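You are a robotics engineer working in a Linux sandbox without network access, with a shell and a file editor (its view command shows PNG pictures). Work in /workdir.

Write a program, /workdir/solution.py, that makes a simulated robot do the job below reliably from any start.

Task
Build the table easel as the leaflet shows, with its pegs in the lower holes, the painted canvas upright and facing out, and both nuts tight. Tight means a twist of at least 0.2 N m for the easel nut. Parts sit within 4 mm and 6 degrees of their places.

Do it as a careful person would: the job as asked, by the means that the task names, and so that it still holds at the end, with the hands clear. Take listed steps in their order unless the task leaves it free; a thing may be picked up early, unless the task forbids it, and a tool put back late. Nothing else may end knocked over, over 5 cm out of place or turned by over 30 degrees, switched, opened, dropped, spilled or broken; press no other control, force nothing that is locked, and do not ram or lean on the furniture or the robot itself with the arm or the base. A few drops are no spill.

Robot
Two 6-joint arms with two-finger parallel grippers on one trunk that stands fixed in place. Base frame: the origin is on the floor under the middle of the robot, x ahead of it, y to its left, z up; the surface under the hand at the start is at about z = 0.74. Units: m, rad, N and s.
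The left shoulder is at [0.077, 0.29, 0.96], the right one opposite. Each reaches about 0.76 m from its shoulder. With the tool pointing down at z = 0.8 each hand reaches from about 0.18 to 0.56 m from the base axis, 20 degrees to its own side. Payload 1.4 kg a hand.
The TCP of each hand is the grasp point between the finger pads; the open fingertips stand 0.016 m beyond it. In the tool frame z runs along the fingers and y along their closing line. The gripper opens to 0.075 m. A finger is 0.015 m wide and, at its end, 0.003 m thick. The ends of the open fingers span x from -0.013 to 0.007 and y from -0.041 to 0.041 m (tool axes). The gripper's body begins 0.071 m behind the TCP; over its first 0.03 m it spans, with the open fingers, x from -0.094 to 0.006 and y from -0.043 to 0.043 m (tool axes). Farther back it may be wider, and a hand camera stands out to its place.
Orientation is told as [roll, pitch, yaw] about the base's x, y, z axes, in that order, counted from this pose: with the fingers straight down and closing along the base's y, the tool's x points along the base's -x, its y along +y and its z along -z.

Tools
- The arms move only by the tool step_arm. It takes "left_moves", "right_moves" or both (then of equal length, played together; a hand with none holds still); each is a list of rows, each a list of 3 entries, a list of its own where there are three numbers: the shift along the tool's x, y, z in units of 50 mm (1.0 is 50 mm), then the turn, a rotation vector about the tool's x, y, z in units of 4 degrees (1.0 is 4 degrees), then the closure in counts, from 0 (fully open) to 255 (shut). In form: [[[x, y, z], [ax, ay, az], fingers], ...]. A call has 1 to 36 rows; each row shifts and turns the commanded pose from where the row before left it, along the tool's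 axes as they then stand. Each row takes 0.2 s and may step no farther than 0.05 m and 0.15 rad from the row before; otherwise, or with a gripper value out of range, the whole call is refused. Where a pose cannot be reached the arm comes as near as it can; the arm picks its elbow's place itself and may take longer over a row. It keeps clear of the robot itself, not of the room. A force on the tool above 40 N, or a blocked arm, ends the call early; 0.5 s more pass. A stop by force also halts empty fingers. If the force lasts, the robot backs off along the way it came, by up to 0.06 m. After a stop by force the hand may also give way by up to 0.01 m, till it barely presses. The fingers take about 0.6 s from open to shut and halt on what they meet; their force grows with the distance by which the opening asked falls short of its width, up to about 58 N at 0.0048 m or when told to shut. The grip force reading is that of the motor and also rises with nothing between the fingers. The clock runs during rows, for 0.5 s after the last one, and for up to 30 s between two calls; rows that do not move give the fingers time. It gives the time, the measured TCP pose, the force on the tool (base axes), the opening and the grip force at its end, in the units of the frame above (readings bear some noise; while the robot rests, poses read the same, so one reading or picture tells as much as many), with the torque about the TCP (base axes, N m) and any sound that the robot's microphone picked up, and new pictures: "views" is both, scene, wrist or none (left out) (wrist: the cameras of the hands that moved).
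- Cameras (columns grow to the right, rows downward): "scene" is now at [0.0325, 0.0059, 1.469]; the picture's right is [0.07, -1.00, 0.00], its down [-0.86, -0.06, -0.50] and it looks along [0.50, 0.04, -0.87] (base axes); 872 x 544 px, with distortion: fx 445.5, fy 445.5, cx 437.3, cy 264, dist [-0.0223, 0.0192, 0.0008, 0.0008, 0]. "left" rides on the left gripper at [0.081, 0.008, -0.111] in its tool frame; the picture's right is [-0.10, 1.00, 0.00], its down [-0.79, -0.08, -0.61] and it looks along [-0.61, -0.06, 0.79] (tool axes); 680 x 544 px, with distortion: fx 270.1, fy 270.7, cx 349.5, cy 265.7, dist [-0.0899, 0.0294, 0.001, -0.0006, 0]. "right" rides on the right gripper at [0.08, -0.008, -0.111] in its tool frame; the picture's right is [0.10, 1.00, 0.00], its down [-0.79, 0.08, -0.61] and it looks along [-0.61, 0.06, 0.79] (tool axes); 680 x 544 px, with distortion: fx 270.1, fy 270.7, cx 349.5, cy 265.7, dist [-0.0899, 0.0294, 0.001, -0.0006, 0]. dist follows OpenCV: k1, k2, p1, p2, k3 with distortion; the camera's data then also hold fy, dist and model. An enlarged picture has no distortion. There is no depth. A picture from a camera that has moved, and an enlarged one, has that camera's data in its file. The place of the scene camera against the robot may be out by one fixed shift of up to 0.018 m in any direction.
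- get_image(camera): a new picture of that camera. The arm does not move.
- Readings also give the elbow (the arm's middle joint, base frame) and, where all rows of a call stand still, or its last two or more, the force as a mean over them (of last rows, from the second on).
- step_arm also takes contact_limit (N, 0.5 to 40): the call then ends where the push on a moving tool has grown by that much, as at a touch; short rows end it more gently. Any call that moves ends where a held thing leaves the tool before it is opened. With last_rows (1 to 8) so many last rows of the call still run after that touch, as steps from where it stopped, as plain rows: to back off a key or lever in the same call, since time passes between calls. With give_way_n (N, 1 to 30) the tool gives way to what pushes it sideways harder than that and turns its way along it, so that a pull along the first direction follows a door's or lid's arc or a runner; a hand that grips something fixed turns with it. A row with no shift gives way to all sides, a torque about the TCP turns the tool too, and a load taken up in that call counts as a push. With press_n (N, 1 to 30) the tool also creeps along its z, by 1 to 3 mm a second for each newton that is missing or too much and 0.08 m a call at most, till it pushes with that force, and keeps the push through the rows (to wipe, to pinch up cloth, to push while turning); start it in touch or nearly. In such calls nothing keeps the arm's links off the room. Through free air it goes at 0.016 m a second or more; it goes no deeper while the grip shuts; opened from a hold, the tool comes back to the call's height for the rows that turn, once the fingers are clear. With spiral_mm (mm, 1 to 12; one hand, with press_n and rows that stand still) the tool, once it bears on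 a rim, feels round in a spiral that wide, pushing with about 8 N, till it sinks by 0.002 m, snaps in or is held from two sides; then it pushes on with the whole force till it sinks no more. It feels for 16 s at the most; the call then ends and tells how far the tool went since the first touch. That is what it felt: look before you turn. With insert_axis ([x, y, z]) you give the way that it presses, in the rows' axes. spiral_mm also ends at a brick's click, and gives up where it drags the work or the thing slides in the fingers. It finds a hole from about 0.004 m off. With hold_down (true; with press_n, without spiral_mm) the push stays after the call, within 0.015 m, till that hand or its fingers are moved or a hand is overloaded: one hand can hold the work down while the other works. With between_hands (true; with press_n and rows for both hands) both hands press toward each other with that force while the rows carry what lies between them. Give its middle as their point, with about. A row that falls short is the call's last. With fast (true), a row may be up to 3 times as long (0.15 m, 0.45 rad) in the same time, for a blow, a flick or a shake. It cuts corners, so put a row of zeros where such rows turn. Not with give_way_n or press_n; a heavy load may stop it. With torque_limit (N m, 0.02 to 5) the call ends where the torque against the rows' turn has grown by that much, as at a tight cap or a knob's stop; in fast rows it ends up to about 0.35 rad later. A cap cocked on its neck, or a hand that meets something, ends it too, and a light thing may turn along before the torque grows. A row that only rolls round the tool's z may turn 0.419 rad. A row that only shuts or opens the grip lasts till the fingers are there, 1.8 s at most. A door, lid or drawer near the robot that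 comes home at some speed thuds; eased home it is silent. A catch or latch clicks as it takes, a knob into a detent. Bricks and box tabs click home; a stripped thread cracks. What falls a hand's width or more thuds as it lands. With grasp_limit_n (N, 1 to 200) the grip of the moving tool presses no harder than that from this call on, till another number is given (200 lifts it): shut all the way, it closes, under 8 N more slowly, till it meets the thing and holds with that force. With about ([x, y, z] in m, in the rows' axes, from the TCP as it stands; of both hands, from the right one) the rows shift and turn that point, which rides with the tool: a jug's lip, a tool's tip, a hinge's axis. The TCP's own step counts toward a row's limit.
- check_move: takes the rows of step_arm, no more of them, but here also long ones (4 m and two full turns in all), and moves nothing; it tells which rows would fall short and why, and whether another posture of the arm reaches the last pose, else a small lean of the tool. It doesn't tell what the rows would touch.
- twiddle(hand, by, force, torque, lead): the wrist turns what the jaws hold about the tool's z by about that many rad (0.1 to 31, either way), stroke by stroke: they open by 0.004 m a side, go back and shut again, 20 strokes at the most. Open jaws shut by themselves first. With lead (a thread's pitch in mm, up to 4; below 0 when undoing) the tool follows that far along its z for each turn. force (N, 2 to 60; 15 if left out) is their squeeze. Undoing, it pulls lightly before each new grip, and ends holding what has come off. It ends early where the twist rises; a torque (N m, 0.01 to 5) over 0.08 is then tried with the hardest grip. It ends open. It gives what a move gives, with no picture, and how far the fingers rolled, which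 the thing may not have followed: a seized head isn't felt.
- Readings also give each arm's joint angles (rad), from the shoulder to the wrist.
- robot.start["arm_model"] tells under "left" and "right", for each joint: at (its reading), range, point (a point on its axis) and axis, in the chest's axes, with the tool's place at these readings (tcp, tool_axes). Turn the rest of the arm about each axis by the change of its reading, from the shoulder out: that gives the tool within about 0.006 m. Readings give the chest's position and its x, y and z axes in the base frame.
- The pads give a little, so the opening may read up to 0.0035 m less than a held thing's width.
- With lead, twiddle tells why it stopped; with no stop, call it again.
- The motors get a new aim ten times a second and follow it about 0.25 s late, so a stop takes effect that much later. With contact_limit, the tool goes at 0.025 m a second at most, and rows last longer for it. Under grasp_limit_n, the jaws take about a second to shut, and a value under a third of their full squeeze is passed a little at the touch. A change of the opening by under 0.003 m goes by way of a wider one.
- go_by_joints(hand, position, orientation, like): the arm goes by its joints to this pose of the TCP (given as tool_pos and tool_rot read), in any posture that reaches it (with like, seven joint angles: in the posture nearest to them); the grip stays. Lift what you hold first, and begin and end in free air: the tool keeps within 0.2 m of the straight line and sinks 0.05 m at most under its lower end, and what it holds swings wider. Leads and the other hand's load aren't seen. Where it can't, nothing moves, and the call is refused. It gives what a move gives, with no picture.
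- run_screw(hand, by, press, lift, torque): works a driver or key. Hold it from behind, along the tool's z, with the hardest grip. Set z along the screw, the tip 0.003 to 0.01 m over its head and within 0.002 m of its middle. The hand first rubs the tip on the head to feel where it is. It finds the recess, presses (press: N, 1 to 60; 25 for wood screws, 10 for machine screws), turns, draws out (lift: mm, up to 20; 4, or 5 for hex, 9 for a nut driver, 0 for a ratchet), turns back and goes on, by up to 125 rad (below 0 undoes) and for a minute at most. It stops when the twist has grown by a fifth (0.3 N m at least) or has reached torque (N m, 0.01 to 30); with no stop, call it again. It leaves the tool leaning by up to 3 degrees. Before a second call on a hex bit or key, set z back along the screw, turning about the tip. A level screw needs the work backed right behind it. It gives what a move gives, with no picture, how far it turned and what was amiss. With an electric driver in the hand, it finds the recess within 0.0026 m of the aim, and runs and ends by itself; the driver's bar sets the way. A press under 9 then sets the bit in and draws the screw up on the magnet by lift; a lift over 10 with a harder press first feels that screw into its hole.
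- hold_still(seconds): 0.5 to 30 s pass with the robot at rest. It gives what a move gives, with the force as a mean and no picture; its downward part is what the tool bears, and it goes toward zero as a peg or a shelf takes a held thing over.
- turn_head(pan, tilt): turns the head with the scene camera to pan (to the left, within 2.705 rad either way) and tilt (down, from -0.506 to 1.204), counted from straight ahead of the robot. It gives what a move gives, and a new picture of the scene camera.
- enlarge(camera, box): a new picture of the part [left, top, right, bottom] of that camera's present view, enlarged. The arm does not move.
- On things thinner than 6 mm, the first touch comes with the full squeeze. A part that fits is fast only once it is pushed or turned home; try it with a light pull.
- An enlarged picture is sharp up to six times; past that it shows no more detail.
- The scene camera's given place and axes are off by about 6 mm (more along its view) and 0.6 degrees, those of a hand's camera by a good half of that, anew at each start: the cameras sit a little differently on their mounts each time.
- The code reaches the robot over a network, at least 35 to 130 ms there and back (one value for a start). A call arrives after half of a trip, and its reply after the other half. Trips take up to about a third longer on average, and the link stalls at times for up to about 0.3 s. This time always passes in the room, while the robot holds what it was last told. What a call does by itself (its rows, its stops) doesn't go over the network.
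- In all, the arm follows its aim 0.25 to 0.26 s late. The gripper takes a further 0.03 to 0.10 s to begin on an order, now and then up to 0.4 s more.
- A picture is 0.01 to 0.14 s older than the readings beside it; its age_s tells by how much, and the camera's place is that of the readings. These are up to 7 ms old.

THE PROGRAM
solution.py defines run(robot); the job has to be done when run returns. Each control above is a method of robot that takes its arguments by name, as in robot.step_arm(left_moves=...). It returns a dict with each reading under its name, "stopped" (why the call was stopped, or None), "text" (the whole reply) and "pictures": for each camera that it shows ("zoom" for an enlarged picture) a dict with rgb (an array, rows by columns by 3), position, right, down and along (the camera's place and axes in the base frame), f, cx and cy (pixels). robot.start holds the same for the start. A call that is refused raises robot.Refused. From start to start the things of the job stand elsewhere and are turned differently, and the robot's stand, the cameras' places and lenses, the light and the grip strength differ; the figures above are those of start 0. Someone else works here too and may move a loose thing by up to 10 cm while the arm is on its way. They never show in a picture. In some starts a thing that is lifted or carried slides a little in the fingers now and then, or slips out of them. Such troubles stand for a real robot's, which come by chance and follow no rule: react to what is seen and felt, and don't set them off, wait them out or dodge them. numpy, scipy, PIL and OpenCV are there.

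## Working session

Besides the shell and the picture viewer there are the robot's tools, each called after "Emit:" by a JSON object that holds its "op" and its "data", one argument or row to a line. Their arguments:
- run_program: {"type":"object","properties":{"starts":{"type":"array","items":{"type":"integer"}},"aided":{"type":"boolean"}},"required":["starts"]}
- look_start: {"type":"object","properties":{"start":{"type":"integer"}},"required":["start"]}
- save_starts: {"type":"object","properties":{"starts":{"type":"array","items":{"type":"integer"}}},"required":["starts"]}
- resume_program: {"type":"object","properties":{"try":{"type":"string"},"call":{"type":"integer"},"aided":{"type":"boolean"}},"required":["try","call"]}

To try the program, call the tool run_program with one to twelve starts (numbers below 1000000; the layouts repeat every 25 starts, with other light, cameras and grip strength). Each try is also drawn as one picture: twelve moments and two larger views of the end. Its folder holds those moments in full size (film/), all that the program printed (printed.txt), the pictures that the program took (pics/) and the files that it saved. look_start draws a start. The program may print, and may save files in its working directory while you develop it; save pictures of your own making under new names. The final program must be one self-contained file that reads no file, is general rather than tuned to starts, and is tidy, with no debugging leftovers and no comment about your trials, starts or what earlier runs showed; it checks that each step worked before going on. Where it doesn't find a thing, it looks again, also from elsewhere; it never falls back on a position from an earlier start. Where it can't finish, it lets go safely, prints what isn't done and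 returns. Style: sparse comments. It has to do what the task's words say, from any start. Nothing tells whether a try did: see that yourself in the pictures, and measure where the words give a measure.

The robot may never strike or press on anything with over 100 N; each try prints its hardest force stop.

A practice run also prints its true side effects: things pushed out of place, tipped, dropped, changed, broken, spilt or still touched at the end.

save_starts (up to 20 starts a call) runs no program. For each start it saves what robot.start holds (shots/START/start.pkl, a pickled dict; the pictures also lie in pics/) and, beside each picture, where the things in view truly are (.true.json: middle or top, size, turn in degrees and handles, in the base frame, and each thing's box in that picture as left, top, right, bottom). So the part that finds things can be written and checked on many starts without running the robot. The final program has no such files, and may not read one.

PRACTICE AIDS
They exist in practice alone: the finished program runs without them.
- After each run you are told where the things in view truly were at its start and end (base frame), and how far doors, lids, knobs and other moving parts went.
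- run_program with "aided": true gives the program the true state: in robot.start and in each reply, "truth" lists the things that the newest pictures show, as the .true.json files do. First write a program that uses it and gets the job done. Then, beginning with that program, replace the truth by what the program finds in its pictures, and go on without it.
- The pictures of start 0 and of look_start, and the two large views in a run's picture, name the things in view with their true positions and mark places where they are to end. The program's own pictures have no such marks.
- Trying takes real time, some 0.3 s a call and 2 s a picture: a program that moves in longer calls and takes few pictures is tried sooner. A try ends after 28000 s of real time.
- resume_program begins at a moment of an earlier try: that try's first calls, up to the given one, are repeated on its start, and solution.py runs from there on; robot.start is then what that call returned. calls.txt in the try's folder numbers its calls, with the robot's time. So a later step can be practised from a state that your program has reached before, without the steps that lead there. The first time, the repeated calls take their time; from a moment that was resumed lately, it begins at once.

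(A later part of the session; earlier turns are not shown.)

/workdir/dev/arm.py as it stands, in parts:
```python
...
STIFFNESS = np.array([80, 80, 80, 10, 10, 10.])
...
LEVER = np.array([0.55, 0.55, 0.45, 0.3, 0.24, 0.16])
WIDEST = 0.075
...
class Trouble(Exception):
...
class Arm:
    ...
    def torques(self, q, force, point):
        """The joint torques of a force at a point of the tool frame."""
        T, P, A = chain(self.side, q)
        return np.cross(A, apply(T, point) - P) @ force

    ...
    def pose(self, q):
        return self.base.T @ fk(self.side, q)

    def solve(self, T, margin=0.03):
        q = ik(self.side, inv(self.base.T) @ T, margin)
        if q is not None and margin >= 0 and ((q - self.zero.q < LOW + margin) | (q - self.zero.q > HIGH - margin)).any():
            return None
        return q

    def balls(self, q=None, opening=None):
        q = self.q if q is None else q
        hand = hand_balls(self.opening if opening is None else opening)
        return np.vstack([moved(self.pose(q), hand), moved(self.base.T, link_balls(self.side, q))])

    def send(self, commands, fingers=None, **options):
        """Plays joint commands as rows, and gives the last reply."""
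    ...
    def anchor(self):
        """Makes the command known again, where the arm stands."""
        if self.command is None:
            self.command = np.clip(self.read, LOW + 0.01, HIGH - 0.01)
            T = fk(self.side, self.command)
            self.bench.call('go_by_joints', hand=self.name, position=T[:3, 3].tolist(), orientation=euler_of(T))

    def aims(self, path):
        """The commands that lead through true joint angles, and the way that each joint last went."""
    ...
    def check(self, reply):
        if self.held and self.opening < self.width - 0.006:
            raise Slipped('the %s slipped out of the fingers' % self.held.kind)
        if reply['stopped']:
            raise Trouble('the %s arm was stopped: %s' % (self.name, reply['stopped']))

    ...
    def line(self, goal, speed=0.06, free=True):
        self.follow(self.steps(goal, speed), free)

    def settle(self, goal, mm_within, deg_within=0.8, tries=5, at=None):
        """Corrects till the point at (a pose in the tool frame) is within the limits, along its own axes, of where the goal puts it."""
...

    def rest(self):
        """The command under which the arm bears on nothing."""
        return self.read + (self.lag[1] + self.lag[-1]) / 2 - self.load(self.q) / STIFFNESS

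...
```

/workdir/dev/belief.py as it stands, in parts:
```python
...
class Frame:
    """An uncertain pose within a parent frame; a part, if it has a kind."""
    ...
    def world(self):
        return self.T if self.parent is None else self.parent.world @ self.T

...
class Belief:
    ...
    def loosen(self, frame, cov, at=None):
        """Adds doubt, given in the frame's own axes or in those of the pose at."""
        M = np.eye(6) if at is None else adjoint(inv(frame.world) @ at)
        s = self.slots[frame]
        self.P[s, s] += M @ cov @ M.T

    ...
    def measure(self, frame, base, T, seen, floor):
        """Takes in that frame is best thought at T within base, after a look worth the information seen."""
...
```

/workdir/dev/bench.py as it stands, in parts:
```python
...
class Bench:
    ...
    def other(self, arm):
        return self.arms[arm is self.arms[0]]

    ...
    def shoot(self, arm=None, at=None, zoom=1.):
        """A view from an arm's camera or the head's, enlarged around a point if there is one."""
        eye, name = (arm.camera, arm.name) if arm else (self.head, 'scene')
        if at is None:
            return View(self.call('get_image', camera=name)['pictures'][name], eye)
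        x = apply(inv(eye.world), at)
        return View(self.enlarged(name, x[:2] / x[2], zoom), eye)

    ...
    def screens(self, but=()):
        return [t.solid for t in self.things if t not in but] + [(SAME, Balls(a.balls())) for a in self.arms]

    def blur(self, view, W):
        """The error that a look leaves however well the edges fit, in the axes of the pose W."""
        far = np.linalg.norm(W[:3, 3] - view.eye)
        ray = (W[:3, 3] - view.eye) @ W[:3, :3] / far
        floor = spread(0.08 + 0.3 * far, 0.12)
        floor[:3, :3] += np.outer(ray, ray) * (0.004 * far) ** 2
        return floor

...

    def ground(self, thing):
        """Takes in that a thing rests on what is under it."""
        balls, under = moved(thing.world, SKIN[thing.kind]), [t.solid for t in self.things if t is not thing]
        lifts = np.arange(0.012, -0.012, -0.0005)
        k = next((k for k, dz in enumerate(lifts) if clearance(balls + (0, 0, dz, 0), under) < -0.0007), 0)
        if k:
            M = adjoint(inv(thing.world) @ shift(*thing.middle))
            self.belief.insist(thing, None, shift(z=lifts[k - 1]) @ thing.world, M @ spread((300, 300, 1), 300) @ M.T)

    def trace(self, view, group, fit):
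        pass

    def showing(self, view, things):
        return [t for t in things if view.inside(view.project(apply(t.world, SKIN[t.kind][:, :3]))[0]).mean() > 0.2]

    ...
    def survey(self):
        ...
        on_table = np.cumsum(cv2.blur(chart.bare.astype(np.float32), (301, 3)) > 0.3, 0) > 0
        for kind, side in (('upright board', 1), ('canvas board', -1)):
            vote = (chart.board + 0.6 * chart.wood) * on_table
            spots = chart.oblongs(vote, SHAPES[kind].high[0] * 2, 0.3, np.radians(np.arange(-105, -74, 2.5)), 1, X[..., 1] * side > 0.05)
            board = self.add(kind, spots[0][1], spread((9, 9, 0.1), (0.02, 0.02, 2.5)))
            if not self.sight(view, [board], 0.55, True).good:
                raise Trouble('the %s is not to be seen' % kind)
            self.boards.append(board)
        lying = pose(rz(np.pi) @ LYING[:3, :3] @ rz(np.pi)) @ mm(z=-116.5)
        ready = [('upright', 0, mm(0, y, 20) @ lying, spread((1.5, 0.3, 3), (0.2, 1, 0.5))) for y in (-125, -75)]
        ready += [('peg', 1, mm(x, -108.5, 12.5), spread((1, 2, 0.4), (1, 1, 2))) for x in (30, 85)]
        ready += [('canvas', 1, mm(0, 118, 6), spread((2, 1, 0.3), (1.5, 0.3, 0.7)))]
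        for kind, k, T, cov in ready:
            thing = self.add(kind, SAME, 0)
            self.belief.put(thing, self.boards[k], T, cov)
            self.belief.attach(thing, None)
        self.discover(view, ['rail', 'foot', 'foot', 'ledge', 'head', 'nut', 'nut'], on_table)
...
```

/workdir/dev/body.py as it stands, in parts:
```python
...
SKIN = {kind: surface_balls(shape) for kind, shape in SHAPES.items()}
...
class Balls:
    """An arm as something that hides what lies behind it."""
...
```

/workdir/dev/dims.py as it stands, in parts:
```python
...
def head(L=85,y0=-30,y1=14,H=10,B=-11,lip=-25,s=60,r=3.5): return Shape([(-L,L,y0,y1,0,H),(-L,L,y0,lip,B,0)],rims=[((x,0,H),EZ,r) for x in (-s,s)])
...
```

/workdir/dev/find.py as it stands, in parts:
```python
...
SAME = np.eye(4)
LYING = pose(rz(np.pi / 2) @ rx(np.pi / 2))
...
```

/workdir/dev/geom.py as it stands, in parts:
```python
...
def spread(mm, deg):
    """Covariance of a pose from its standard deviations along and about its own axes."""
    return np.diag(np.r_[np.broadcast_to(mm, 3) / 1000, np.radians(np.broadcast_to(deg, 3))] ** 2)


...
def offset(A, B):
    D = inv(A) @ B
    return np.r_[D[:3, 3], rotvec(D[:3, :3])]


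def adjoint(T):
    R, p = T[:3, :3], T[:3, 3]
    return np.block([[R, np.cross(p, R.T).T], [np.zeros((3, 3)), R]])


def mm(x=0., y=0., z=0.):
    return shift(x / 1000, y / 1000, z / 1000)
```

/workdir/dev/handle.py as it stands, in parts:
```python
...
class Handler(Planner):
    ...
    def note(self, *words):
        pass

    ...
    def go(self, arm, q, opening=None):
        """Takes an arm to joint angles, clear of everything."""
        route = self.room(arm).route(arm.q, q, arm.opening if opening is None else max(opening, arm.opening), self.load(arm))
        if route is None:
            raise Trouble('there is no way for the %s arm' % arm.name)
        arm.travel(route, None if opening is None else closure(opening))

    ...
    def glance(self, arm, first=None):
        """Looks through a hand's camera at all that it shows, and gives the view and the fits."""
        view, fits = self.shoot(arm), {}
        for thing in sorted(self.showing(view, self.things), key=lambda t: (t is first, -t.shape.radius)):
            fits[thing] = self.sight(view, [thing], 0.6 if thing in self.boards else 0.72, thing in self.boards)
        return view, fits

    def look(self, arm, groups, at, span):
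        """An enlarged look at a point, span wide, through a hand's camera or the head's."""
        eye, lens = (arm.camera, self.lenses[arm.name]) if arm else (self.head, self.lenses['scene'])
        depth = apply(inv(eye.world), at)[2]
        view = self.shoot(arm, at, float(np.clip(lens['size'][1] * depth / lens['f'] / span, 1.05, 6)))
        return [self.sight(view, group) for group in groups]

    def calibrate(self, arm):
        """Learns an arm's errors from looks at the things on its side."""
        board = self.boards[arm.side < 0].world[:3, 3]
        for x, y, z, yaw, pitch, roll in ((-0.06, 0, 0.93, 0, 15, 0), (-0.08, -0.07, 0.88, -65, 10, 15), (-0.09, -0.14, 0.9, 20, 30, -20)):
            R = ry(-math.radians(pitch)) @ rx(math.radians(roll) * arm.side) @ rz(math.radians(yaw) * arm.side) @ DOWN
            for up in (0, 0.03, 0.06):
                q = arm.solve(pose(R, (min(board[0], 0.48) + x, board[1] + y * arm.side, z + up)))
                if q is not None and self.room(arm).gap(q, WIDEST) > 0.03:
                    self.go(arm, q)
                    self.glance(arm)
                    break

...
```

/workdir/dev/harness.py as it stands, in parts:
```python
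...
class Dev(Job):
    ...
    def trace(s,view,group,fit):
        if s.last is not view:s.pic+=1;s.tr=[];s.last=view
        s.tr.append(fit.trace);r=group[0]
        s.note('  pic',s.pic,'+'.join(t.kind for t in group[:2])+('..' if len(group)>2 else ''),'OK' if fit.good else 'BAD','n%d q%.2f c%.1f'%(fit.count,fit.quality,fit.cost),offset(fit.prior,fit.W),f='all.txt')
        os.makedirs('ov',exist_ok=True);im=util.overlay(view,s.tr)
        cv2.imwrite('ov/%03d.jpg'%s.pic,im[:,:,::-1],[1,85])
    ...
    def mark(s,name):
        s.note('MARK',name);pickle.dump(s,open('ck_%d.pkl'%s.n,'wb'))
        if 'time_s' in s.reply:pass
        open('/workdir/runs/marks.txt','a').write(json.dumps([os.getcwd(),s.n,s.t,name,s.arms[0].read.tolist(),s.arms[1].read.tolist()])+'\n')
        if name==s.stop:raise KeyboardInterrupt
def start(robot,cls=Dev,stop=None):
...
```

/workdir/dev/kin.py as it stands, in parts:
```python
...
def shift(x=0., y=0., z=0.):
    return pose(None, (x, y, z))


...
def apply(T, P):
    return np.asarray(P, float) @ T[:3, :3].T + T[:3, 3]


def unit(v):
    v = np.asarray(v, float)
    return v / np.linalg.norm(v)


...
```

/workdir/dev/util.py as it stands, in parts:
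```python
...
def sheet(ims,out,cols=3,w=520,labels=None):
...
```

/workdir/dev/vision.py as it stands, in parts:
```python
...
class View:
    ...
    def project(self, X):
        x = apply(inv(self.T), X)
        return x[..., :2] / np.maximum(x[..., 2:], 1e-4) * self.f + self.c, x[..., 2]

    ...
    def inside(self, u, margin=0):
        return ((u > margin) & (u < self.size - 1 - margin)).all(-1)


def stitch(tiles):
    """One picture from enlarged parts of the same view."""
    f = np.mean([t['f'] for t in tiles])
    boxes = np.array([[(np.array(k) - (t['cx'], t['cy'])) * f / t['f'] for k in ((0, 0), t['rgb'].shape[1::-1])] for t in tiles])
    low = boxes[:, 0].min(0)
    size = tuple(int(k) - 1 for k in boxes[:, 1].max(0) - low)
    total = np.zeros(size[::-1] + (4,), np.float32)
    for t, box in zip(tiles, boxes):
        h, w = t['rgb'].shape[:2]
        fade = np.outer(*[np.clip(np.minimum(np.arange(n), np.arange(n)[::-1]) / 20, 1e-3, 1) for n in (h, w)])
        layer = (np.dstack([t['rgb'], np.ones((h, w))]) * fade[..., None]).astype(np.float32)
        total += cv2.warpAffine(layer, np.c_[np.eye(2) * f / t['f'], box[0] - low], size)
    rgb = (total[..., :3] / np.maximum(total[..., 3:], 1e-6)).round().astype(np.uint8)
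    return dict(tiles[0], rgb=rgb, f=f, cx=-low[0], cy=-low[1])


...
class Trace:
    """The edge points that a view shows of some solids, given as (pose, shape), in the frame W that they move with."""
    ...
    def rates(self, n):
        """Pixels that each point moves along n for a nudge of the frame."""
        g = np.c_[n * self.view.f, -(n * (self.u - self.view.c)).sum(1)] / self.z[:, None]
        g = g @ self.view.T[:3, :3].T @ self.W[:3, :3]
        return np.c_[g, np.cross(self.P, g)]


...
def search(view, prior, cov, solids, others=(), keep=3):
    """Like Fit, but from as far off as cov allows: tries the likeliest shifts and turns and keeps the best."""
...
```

View /workdir/runs/012_start5/film.png

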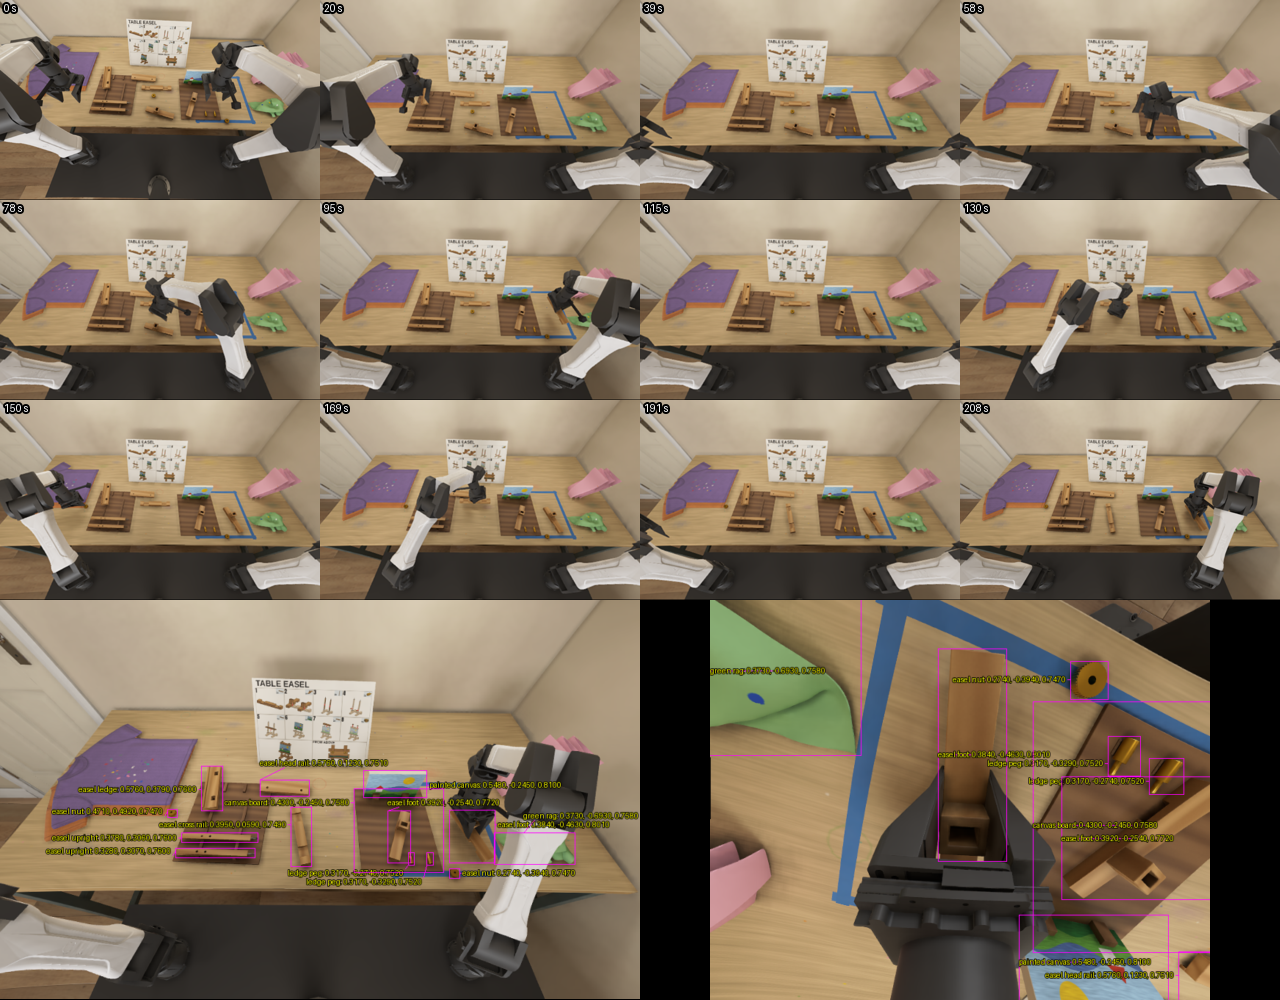

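```bash
cd /workdir; cat > dev/sh.py <<'E'
import sys,glob;sys.path.insert(0,'/workdir/dev')
from util import *
# usage: sh.py run cols width pics...
d=glob.glob(f'/workdir/runs/{sys.argv[1]}*')[0];N=sys.argv[4:]
F=[f'{d}/ov/{int(n):03d}.jpg' if n.isdigit() else f'{d}/{n}' for n in N]
sheet(F,'/workdir/pics/s.png',int(sys.argv[2]),int(sys.argv[3]),N)
E
python dev/sh.py 012 3 620 2 4 9 10 14 15; tail -32 runs/012_start5/all.txt | grep -v "n0 q" | cut -c1-120
```

```text
77 169s turn 1 0.3851
77 169s MARK holds rail
79 176s   pic 21 upright board OK n257 q0.91 c1.0 [-0.2 1.4 -0.5|0.2 0.2 -0.2]
79 176s   pic 21 canvas board OK n109 q0.88 c0.9 [0.8 -0.1 0.7|0.1 -0.4 0.0]
79 176s   pic 21 upright BAD n68 q0.57 c0.3 [0.8 0.0 1.0|-0.0 -0.1 0.0]
79 176s   pic 21 canvas OK n75 q0.97 c1.1 [1.3 0.6 0.3|-0.0 -0.1 -0.0]
79 176s   pic 21 ledge OK n131 q0.91 c1.6 [1.0 -0.0 0.7|-0.1 -0.0 0.1]
79 176s   pic 21 head BAD n12 q1.00 c0.0 [-0.0 -0.0 0.1|0.0 0.0 0.0]
79 176s   pic 21 rail OK n157 q0.96 c0.4 [-0.0 -0.1 -0.0|-0.0 0.1 -0.0]
81 179s down [1.1 -0.0 -0.8|0.1 0.0 0.0]
85 183s   pic 22 upright board OK n261 q0.89 c1.0 [-0.2 1.5 -1.0|0.2 0.1 -0.2]
85 183s   pic 22 canvas board OK n110 q0.88 c0.7 [0.5 -0.2 0.2|0.1 -0.3 -0.0]
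85 183s   pic 22 upright BAD n74 q0.50 c0.4 [0.8 0.1 1.6|-0.0 -0.1 0.0]
85 183s   pic 22 canvas OK n63 q0.97 c0.7 [0.5 -0.2 -0.3|-0.1 -0.0 -0.0]
85 183s   pic 22 ledge OK n130 q0.92 c0.1 [0.0 0.1 0.0|-0.1 -0.0 0.0]
85 183s   pic 22 head OK n36 q1.00 c0.2 [-0.1 0.2 0.2|-0.0 0.0 0.0]
85 183s   pic 22 rail OK n135 q0.99 c0.6 [-0.6 -0.4 0.6|-0.3 -0.2 -0.0]
85 183s MARK done rail
85 183s fetch foot right 0.4258 16 [0.     0.0288 0.022 ] [ 0.      0.2588 -0.9659]
89 201s   pic 23 canvas board OK n113 q0.97 c1.4 [1.1 -1.7 0.6|-0.3 -0.1 -0.1]
89 201s   pic 23 canvas OK n19 q0.97 c0.4 [0.0 -0.5 -0.1|-0.0 -0.0 0.1]
89 201s   pic 23 foot BAD n68 q0.25 c1.0 [0.1 0.3 -0.5|0.0 -0.0 0.0]
89 201s   pic 23 peg OK n41 q0.90 c1.0 [-0.3 0.1 0.3|0.1 0.0 0.1]
89 201s   pic 23 peg OK n42 q0.92 c0.2 [0.0 -0.1 0.1|-0.1 0.0 0.0]
89 201s   pic 23 nut OK n74 q0.88 c10.7 [-1.0 0.4 -0.3|-0.0 -0.2 -0.2]
89 201s   pic 23 foot OK n131 q0.99 c0.2 [0.3 -0.3 -0.2|0.1 -0.1 0.0]
90 201s   pic 24 foot OK n241 q0.90 c1.2 [0.2 0.2 0.3|-0.0 -0.0 0.0]
92 205s take foot [-0.6 0.1 -0.0|-0.2 -0.0 0.1]
94 206s width 0.0314 0.032
96 208s   pic 25 foot OK n143 q0.97 c0.6 [0.1 0.4 -0.8|1.0 0.1 0.2]
96 208s turn 0 0.2932
96 208s MARK holds foot
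```

View /workdir/pics/s.png

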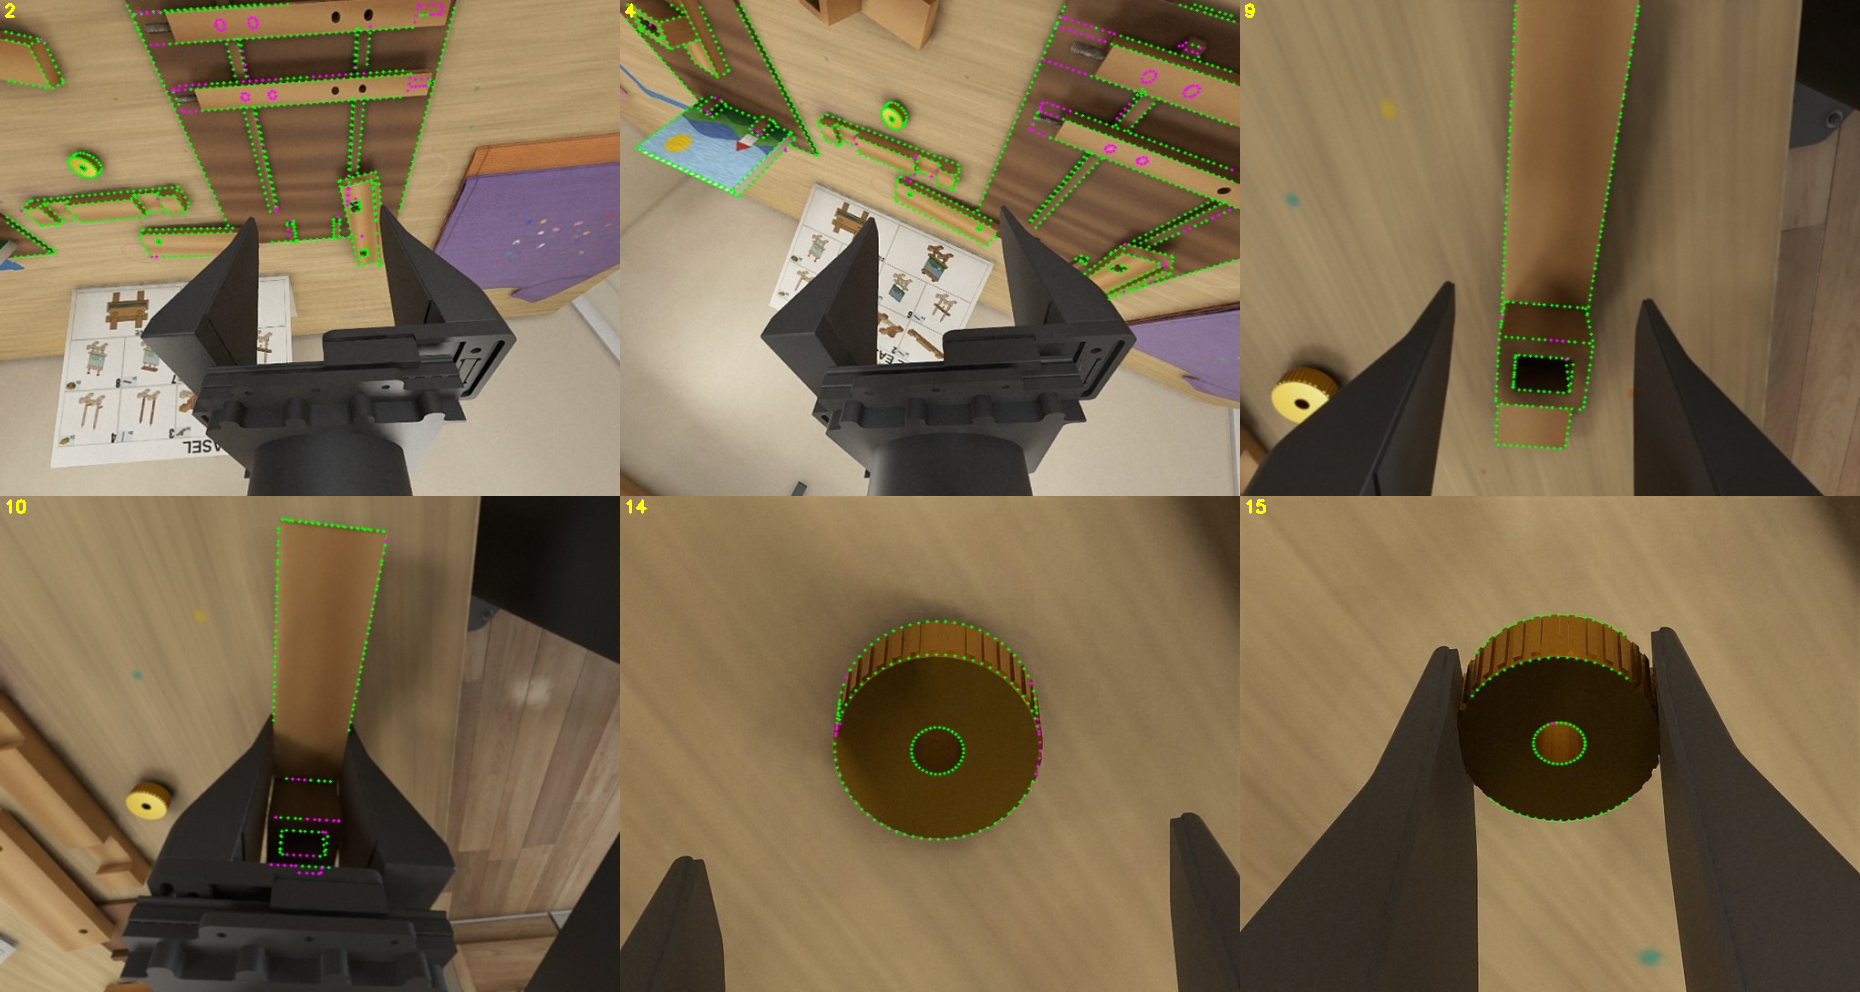

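```bash
cd /workdir/dev; python - <<'E'
s=open('bench.py').read()
s=s.replace("lying = pose(rz(np.pi) @ LYING[:3, :3] @ rz(np.pi)) @ mm(z=-116.5)","lying = LYING @ pose(rz(np.pi)) @ mm(z=-116.5)")
a=s.index("    def blur(self");b=s.index("    def ground(self")
s=s[:a]+'''    @staticmethod
    def blur(view, W, P, rough=False):
        """The error that a look at the points P leaves, however well the edges fit, for their frame W."""
        centre = P.mean(0)
        ray = centre - apply(inv(W), view.eye)
        floor = spread(0.08 + 0.3 * np.linalg.norm(ray), 0.12 + 0.004 / (0.001 + P.std(0).max())) + rough * spread(2, 0.4)
        floor[:3, :3] += np.outer(ray, ray) * (0.002 + 0.00012 / (0.001 + P.std(0).max())) ** 2
        return adjoint(shift(*centre)) @ floor @ adjoint(shift(*centre)).T

    def sight(self, view, group, least=0.72, rough=False):
        """Fits things that move together to a view and, if they are seen there, learns from it."""
        root = group[0]
        W = root.world
        cov = self.belief.doubt(root, view.frame) + self.blur(view, W, root.shape.P, rough)
        fit = search(view, W, cov, [(inv(W) @ t.world, t.shape) for t in group], self.screens(group))
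        fit.good = fit.count >= 14 and fit.quality > least and fit.cost < 22
        if fit.good:
            self.belief.measure(root, view.frame, inv(view.T) @ fit.W, fit.seen, self.blur(view, W, fit.trace.P, rough))
        self.trace(view, group, fit)
        return fit

'''+s[b:]
s=s.replace('''        return [t for t in things if view.inside(view.project(apply(t.world, SKIN[t.kind][:, :3]))[0]).mean() > 0.2]''',
'''        seen = [view.project(apply(t.world, SKIN[t.kind][:, :3])) for t in things]
        return [t for t, (u, z) in zip(things, seen) if (view.inside(u) & (z > 0.02)).mean() > 0.2]''')
open('bench.py','w').write(s)

s=open('vision.py').read()
s=s.replace('''def stitch(tiles):''','''class Outlook(View):
    """The view that a lens would have of a point from a frame, without the picture."""

    def __init__(self, lens, frame, at, zoom):
        x = apply(inv(frame.world), at)
        self.frame, self.f, self.size = frame, lens['f'] * zoom, lens['size']
        u = np.clip(x[:2] / max(x[2], 1e-3) * lens['f'] + self.size / 2, self.size / zoom / 2, self.size - self.size / zoom / 2)
        self.c = self.size / 2 - (u - self.size / 2) * zoom


def stitch(tiles):''')
open('vision.py','w').write(s)

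s=open('handle.py').read()
a=s.index("    def look(self");b=s.index("    def calibrate(")
s=s[:a]+'''    def lens(self, arm):
        return self.lenses[arm.name if arm else 'scene']

    def zoom(self, arm, T, at, span):
        return float(np.clip(self.lens(arm)['size'][1] * apply(inv(T), at)[2] / self.lens(arm)['f'] / span, 1.05, 6))

    def look(self, arm, groups, at, span):
        """An enlarged look at a point, span wide, through a hand's camera or the head's."""
        view = self.shoot(arm, at, self.zoom(arm, (arm.camera if arm else self.head).world, at, span))
        return [self.sight(view, group) for group in groups]

    def prospect(self, arm, parts, K, span, q=None):
        """The doubt that a look would leave about each part, in the axes of the pose K; with q, from those joint angles."""
        T = self.head.world if arm is None else arm.camera.world if q is None else arm.pose(q) @ arm.camera.T
        view = Outlook(self.lens(arm), Frame(T), K[:3, 3], self.zoom(arm, T, K[:3, 3], span))
        bodies = [(SAME, Balls(a.balls(q if a is arm else None))) for a in self.arms]
        doubts = []
        for part in parts:
            t = Trace(view, K, [part.solid], [o.solid for o in self.things if o is not part] + bodies, 14.)
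            if len(t) < 10:
                doubts.append(spread(50, 30))
                continue
            J = t.rates(t.n)
            doubts.append(np.linalg.inv(J.T @ J / max(1., len(t) / 30.) ** 0.5 + np.linalg.inv(spread(50, 30))) + self.blur(view, K, t.P))
        return doubts

    def vantage(self, arm, parts, K, span, weights, room):
        """Joint angles from which a hand's camera best shows how the parts lie to each other, beside the other cameras."""
        known = sum(np.linalg.inv(sum(self.prospect(eye, parts, K, span))) for eye in (self.other(arm), None))
        rng, best = np.random.default_rng(2), (math.sqrt(weights @ np.diag(np.linalg.inv(known))), None)
        before, count = best[0], 0
        for _ in range(2500):
            way = unit(rng.normal(0, 1, 3) * (1, 1, 0.7) + (0, 0, 0.4))
            eye = K[:3, 3] + way * rng.uniform(0.12, 0.24)
            z = unit(-way + rng.normal(0, 0.35, 3))
            x = unit(np.cross(rng.normal(0, 1, 3), z))
            T = pose(np.array([x, np.cross(z, x), z]).T, eye) @ inv(arm.camera.T)
            q = arm.solve(T, 0.1) if z @ way < -0.8 else None
            if q is None or room.gap(q, WIDEST) < 0.025:
                continue
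            doubt = np.linalg.inv(known + np.linalg.inv(sum(self.prospect(arm, parts, K, span, q))))
            best = min(best, (math.sqrt(weights @ np.diag(doubt)) + 1e-4 * np.abs(q - arm.q) @ LEVER, q), key=lambda b: b[0])
            count += 1
            if count == 45:
                break
        self.note('vantage', before * 1000, best[0] * 1000, count)
        return best[1] if before > 0.0004 and best[0] < 0.8 * before else None

    def watch(self, eyes, parts, K, span):
        """Looks at parts around the pose K through those of the cameras that show them, and gives the ones seen."""
        seen = set()
        for eye in eyes:
            shown = [p for p, d in zip(parts, self.prospect(eye, parts, K, span)) if d[0, 0] < 0.04 ** 2]
            if len(shown) > 1 or (shown and eye and shown[0] is eye.held):
                seen |= {p for p, fit in zip(shown, self.look(eye, [[p] for p in shown], K[:3, 3], span)) if fit.good}
        return seen

'''+s[b:]
open('handle.py','w').write(s)

s=open('arm.py').read()
s=s.replace('''    def rest(self):''','''    def push(self, poses, force, point):
        """Leads the tool through poses while a point of it (tool frame) pushes with a force."""
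        self.anchor()
        path = [self.solve(T, -1) for T in poses]
        if any(q is None for q in path):
            raise Trouble('a move of the %s arm is out of reach' % self.name)
        more = self.torques(path[-1], force, point) / STIFFNESS
        self.check(self.send([q + more for q in self.aims(path)[0]]))

    def rest(self):''')
open('arm.py','w').write(s)
s=open('harness.py').read()
s=s.replace("        s.note('  pic'","        if fit.count:s.note('  pic'")
open('harness.py','w').write(s)
E
echo "012_start5 96" > resume.txt
cat > ../solution.py <<'E'
import sys;sys.path.insert(0,'/workdir/dev')
from harness import *
class T(Dev):
    def lay_foot(s,arm,slot):
        part,rail=arm.held,s.slots[0].part
        goal=lambda z:rail.world@slot.T@mm(z=z)@inv(part.T)
        s.go(arm,arm.solve(goal(36)))
        s.belief.loosen(rail,spread((1,1,0),(0,0,.5)))
        s.glance(arm,part)
        arm.line(goal(14))
        K=lambda:rail.world@slot.T@mm(0,60.8,14)
        w=np.array([1,1,.2,.02**2,.02**2,.02**2])
        q=s.vantage(s.other(arm),[part,rail],K(),.11,w,s.room(s.other(arm)))
        eyes=[arm,None]
        if q is not None:
            s.go(s.other(arm),q);s.glance(s.other(arm));eyes.append(s.other(arm))
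        for k in range(4):
            s.watch(eyes,[part,rail],K(),.11)
            M=adjoint(mm(0,-60.8,-14));miss=offset(K()@mm(z=14),part.world@mm(0,60.8,14))
            s.note('miss',miss,'sd',np.sqrt(np.diag(M@s.belief.doubt(part,rail)@M.T)))
            if np.abs(miss[:2]).max()<.0004:break
            s.note('settle',arm.settle(goal(14),(.3,.3,1.5),.6,3,part.T@mm(0,60.8,14)))
        s.mark('aligned')
        arm.line(goal(-1),.02,False)
        rep=lambda t:s.note(t,offset(K(),part.world@mm(0,60.8,14)),arm.force,np.array(s.reply[arm.name+'_moment']),(arm.command-arm.read)*1e3+0*1,str((arm.command-arm.read)*1e3))
        rep('down')
        s.watch(eyes,[part,rail],K(),.11);rep('seen')
        pt=apply(part.T,(0,.0608,.009))
        for F in(2,4,8,12,0):
            arm.push([arm.T]*3,-F*EZ,pt);rep('F%d'%F)
        s.watch(eyes,[part,rail],K(),.11);rep('seen')
        raise KeyboardInterrupt
def run(robot):
    start(robot,T)
E
```

```text
(no output)
```

Emit:
{"op": "resume_program", "data": {
  "try": "012_start5",
  "call": 96
}}

```text
start 5: the program crashed; ended at 231 s after 19 calls; force stops 0; side effects: easel foot1 is still touched; picture: runs/013_start5/film.png
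truly, at the start (base frame, m): easel cross rail middle [0.496, 0.03, 0.749], turned 90.0 degrees; easel foot middle [0.317, 0.004, 0.766], turned 164.0 degrees; easel upright middle [0.328, 0.307, 0.76], turned -2.0 degrees; ledge peg middle [0.317, -0.274, 0.752], turned -90.0 degrees; easel foot middle [0.375, -0.195, 0.772], turned 70.0 degrees; easel upright middle [0.378, 0.306, 0.76], turned -2.0 degrees; ledge peg middle [0.317, -0.329, 0.752], turned -90.0 degrees; easel ledge middle [0.576, 0.379, 0.76], turned -170.0 degrees; painted canvas middle [0.548, -0.245, 0.81], turned -90.0 degrees; easel head rail middle [0.576, 0.123, 0.751], turned 87.0 degrees; easel nut middle [0.435, 0.047, 0.747], turned 119.0 degrees; easel nut middle [0.274, -0.394, 0.747], turned -92.0 degrees; canvas board middle [0.43, -0.245, 0.758], turned -90.0 degrees; upright board middle [0.453, 0.303, 0.747], turned -92.0 degrees
truly, at the end (base frame, m): easel cross rail middle [0.395, 0.059, 0.749], turned -168.0 degrees; easel foot middle [0.461, 0.036, 0.78], turned 12.0 degrees; easel upright middle [0.328, 0.307, 0.76], turned -2.0 degrees; ledge peg middle [0.317, -0.274, 0.752], turned -90.0 degrees; easel foot middle [0.392, -0.254, 0.772], turned 69.0 degrees; easel upright middle [0.378, 0.306, 0.76], turned -2.0 degrees; ledge peg middle [0.317, -0.329, 0.752], turned -90.0 degrees; easel ledge middle [0.576, 0.379, 0.76], turned -170.0 degrees; painted canvas middle [0.548, -0.245, 0.81], turned -90.0 degrees; easel head rail middle [0.576, 0.123, 0.751], turned 87.0 degrees; easel nut middle [0.471, 0.492, 0.747], turned -2.0 degrees; easel nut middle [0.274, -0.394, 0.747], turned -92.0 degrees; upright board middle [0.453, 0.303, 0.747], turned -92.0 degrees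; canvas board middle [0.43, -0.245, 0.758], turned -90.0 degrees; table easel leaflet middle [0.79, 0.025, 0.873], turned -92.0 degrees
 File "/workdir/dev/harness.py", line 42, in start
    try:j.build()
        ~~~~~~~^^
  File "/workdir/dev/job.py", line 83, in build
    getattr(self, 'lay_' + slot.kind)(arm, slot)
    ~~~~~~~~~~~~~~~~~~~~~~~~~~~~~~~~~^^^^^^^^^^^
  File "solution.py", line 23, in lay_foot
    s.mark('aligned')
    ~~~~~~^^^^^^^^^^^
  File "/workdir/dev/harness.py", line 32, in mark
    s.note('MARK',name);pickle.dump(s,open('ck_%d.pkl'%s.n,'wb'))
                        ~~~~~~~~~~~^^^^^^^^^^^^^^^^^^^^^^^^^^^^^^
_pickle.PicklingError: Can't pickle <class '<run_path>.T'>: import of module '<run_path>' failed

Traceback (most recent call last):
  File "/workdir/dev/harness.py", line 42, in start
    try:j.build()
        ~~~~~~~^^
  File "/workdir/dev/job.py", line 83, in build
    getattr(self, 'lay_' + slot.kind)(arm, slot)
    ~~~~~~~~~~~~~~~~~~~~~~~~~~~~~~~~~^^^^^^^^^^^
  File "solution.py", line 23, in lay_foot
    s.mark('aligned')
    ~~~~~~^^^^^^^^^^^
  File "/workdir/dev/harness.py", line 32, in mark
    s.note('MARK',name);pickle.dump(s,open('ck_%d.pkl'%s.n,'wb'))
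                        ~~~~~~~~~~~^^^^^^^^^^^^^^^^^^^^^^^^^^^^^^
_pickle.PicklingError: Can't pickle <class '<run_path>.T'>: import of module '<run_path>' failed

During handling of the above exception, another exception occurred:

Traceback (most recent call last):
  File "solution.py", line 34, in run
    start(robot,T)
    ~~~~~^^^^^^^^^
  File "/workdir/dev/harness.py", line 45, in start
    j.note(traceback.format_exc());print(traceback.format_exc()[-600:]);j.stop=None;j.mark('failed')
                                                                                    ~~~~~~^^^^^^^^^^
  File "/workdir/dev/harness.py", line 32, in mark
    s.note('MARK',name);pickle.dump(s,open('ck_%d.pkl'%s.n,'wb'))
                        ~~~~~~~~~~~^^^^^^^^^^^^^^^^^^^^^^^^^^^^^^
_pickle.PicklingError: Can't pickle <class '<run_path>.T'>: import of module '<run_path>' failed
```

```bash
cd /workdir/dev; python - <<'E'
s=open('harness.py').read()
s=s.replace("s.note('MARK',name);pickle.dump(s,open('ck_%d.pkl'%s.n,'wb'))","s.note('MARK',name);c=s.__class__;s.__class__=Dev;pickle.dump(s,open('ck_%d.pkl'%s.n,'wb'));s.__class__=c")
s=s.replace("print(traceback.format_exc()[-600:])","print(traceback.format_exc()[-200:])")
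open('harness.py','w').write(s)
E
cat ../runs/013_start5/all.txt; cd ..; python dev/sh.py 013 3 620 26 27 28 29 30 31
```

```text
96 208s RESUMED 012_start5 96
99 220s   pic 26 canvas board OK n66 q0.98 c0.4 [0.8 -1.1 -0.5|0.1 -0.0 -0.1]
99 220s   pic 26 rail OK n166 q0.94 c0.7 [-0.1 -0.3 -0.3|-0.1 -0.1 0.2]
99 220s   pic 26 foot BAD n68 q0.15 c0.6 [0.5 0.4 0.7|0.0 0.0 -0.0]
99 220s   pic 26 head OK n158 q1.00 c2.4 [-0.0 0.9 1.2|-0.2 -0.0 -0.0]
99 220s   pic 26 peg OK n24 q0.85 c1.1 [3.4 -1.2 -2.0|0.3 0.0 -0.0]
99 220s   pic 26 peg OK n26 q0.97 c1.3 [2.5 -0.7 -0.4|-0.1 -0.0 0.1]
99 220s   pic 26 nut OK n35 q0.90 c0.2 [-1.3 -2.9 -1.2|0.2 -0.1 -0.0]
99 220s   pic 26 foot OK n111 q0.91 c1.5 [-0.2 0.1 0.3|-0.4 0.2 -0.0]
100 222s vantage 0.7085 0.6971 1
101 222s   pic 27 foot OK n134 q0.98 c1.2 [0.1 0.1 0.2|-0.2 -0.0 -0.1]
101 222s   pic 27 rail OK n173 q1.00 c3.3 [0.5 -0.1 0.2|-0.3 -0.1 -0.2]
102 222s   pic 28 foot OK n122 q0.96 c5.5 [1.5 0.4 -1.1|-0.3 -0.6 0.2]
102 222s   pic 28 rail OK n167 q0.99 c0.5 [-0.7 0.0 0.9|-0.0 0.0 -0.1]
102 222s miss [-1.2 0.2 -0.2|-0.2 -0.5 0.1] sd [0.2 0.2 0.5|0.3 0.3 0.2]
105 226s settle [-0.7 0.1 -0.4|-0.1 0.2 0.1]
106 226s   pic 29 foot OK n134 q0.98 c0.8 [-0.0 0.1 -0.0|-0.1 0.0 -0.1]
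106 226s   pic 29 rail OK n174 q1.00 c2.4 [0.3 -0.2 0.2|-0.3 -0.0 0.1]
107 226s   pic 30 foot OK n120 q0.96 c3.0 [1.0 0.4 -0.9|-0.1 -0.3 0.1]
107 226s   pic 30 rail OK n167 q1.00 c0.4 [-0.6 0.2 0.9|-0.0 0.0 0.0]
107 226s miss [-0.9 0.3 -0.3|-0.2 0.1 0.1] sd [0.2 0.2 0.4|0.2 0.2 0.1]
110 229s settle [0.4 -0.3 -0.0|0.0 -0.1 -0.1]
111 229s   pic 31 foot OK n134 q0.98 c0.6 [-0.1 0.0 -0.1|-0.1 0.0 -0.1]
111 229s   pic 31 rail OK n174 q1.00 c0.4 [-0.0 0.1 -0.0|-0.0 -0.0 0.1]
112 229s   pic 32 foot OK n124 q0.97 c1.6 [0.8 0.1 -0.7|-0.1 -0.2 0.1]
112 229s   pic 32 rail OK n163 q0.99 c0.3 [-0.5 0.1 0.8|-0.0 0.0 0.0]
112 229s miss [0.4 -0.4 0.1|-0.1 -0.2 -0.1] sd [0.2 0.1 0.4|0.2 0.2 0.1]
113 231s settle [-0.1 0.1 -0.0|0.1 0.1 -0.1]
114 231s   pic 33 foot OK n135 q0.97 c0.6 [-0.1 0.0 -0.1|-0.0 0.0 -0.1]
114 231s   pic 33 rail OK n174 q1.00 c1.2 [0.2 -0.1 -0.2|-0.1 -0.1 0.0]
115 231s   pic 34 foot OK n122 q0.97 c1.5 [0.9 0.2 -1.0|-0.0 -0.2 0.0]
115 231s   pic 34 rail OK n166 q1.00 c0.3 [-0.6 0.1 0.9|-0.0 0.0 0.0]
115 231s miss [-0.2 0.2 0.1|0.1 0.1 -0.1] sd [0.1 0.1 0.4|0.2 0.2 0.1]
115 231s MARK aligned
115 231s Traceback (most recent call last):
  File "/workdir/dev/harness.py", line 42, in start
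    try:j.build()
        ~~~~~~~^^
  File "/workdir/dev/job.py", line 83, in build
    getattr(self, 'lay_' + slot.kind)(arm, slot)
    ~~~~~~~~~~~~~~~~~~~~~~~~~~~~~~~~~^^^^^^^^^^^
  File "solution.py", line 23, in lay_foot
    s.mark('aligned')
    ~~~~~~^^^^^^^^^^^
  File "/workdir/dev/harness.py", line 32, in mark
    s.note('MARK',name);pickle.dump(s,open('ck_%d.pkl'%s.n,'wb'))
                        ~~~~~~~~~~~^^^^^^^^^^^^^^^^^^^^^^^^^^^^^^
_pickle.PicklingError: Can't pickle <class '<run_path>.T'>: import of module '<run_path>' failed

115 231s MARK failed
```

Emit:
{"op": "resume_program", "data": {
  "try": "012_start5",
  "call": 96
}}

```text
start 5: the program ran to its end; ended at 231 s after 19 calls; force stops 0; side effects: easel foot1 is still touched; picture: runs/014_start5/film.png
truly, at the start (base frame, m): easel cross rail middle [0.496, 0.03, 0.749], turned 90.0 degrees; easel foot middle [0.317, 0.004, 0.766], turned 164.0 degrees; easel upright middle [0.328, 0.307, 0.76], turned -2.0 degrees; ledge peg middle [0.317, -0.274, 0.752], turned -90.0 degrees; easel foot middle [0.375, -0.195, 0.772], turned 70.0 degrees; easel upright middle [0.378, 0.306, 0.76], turned -2.0 degrees; ledge peg middle [0.317, -0.329, 0.752], turned -90.0 degrees; easel ledge middle [0.576, 0.379, 0.76], turned -170.0 degrees; painted canvas middle [0.548, -0.245, 0.81], turned -90.0 degrees; easel head rail middle [0.576, 0.123, 0.751], turned 87.0 degrees; easel nut middle [0.435, 0.047, 0.747], turned 119.0 degrees; easel nut middle [0.274, -0.394, 0.747], turned -92.0 degrees; canvas board middle [0.43, -0.245, 0.758], turned -90.0 degrees; upright board middle [0.453, 0.303, 0.747], turned -92.0 degrees
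truly, at the end (base frame, m): easel cross rail middle [0.395, 0.059, 0.749], turned -168.0 degrees; easel foot middle [0.461, 0.035, 0.766], turned 12.0 degrees; easel upright middle [0.328, 0.307, 0.76], turned -2.0 degrees; ledge peg middle [0.317, -0.274, 0.752], turned -90.0 degrees; easel foot middle [0.392, -0.254, 0.772], turned 69.0 degrees; easel upright middle [0.378, 0.306, 0.76], turned -2.0 degrees; ledge peg middle [0.317, -0.329, 0.752], turned -90.0 degrees; easel ledge middle [0.576, 0.379, 0.76], turned -170.0 degrees; painted canvas middle [0.548, -0.245, 0.81], turned -90.0 degrees; easel head rail middle [0.576, 0.123, 0.751], turned 87.0 degrees; easel nut middle [0.471, 0.492, 0.747], turned -2.0 degrees; easel nut middle [0.274, -0.394, 0.747], turned -92.0 degrees; upright board middle [0.453, 0.303, 0.747], turned -92.0 degrees; canvas board middle [0.43, -0.245, 0.758], turned -90.0 degrees; table easel leaflet middle [0.79, 0.025, 0.873], turned -92.0 degrees
,(arm.command-arm.read)*1e3+0*1,str((arm.command-arm.read)*1e3))
                                                                                  ~~~~~~~^^^^^^^^^^^^^^^^^^^^
KeyError: 'right_moment'

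end 115 231 s sim, 48 s real
```

```bash
cd /workdir; cat runs/014_start5/log.txt; ls runs/014_start5/ov;  tail -3 runs/014_start5/calls.txt
```

```text
96 208s RESUMED 012_start5 96
100 222s vantage 0.6916 0.6904 1
102 222s miss [-1.6 -0.3 -1.2|-0.4 -0.1 0.0] sd [0.2 0.2 0.5|0.2 0.3 0.2]
105 226s settle [-0.6 -0.8 -1.5|-0.1 0.1 -0.0]
107 226s miss [-0.8 -0.0 -1.2|-0.1 -0.0 0.1] sd [0.2 0.2 0.4|0.2 0.2 0.1]
110 229s settle [-0.1 0.4 0.0|0.0 0.0 0.0]
112 229s miss [-0.2 0.3 0.1|-0.0 -0.1 -0.0] sd [0.2 0.1 0.4|0.2 0.2 0.1]
112 229s MARK aligned
113 231s down [-0.1 0.4 0.1|0.0 -0.0 -0.0] [0.  0.2 0.4] [ 0.06  0.02 -0.01] [-68.0 15942.3 952.2|-681.5 204.3 84.5] [ -0.068   15.9423   0.9522 -11.8942   3.5661   1.475 ]
115 231s Traceback (most recent call last):
  File "/workdir/dev/harness.py", line 42, in start
    try:j.build()
        ~~~~~~~^^
  File "/workdir/dev/job.py", line 83, in build
    getattr(self, 'lay_' + slot.kind)(arm, slot)
    ~~~~~~~~~~~~~~~~~~~~~~~~~~~~~~~~~^^^^^^^^^^^
  File "solution.py", line 27, in lay_foot
    s.watch(eyes,[part,rail],K(),.11);rep('seen')
                                      ~~~^^^^^^^^
  File "solution.py", line 25, in <lambda>
    rep=lambda t:s.note(t,offset(K(),part.world@mm(0,60.8,14)),arm.force,np.array(s.reply[arm.name+'_moment']),(arm.command-arm.read)*1e3+0*1,str((arm.command-arm.read)*1e3))
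                                                                                  ~~~~~~~^^^^^^^^^^^^^^^^^^^^
KeyError: 'right_moment'

115 231s MARK failed
026.jpg
027.jpg
028.jpg
029.jpg
030.jpg
031.jpg
032.jpg
033.jpg
034.jpg
113 231.2 s step_arm
114 231.2 s enlarge
115 231.4 s enlarge
```

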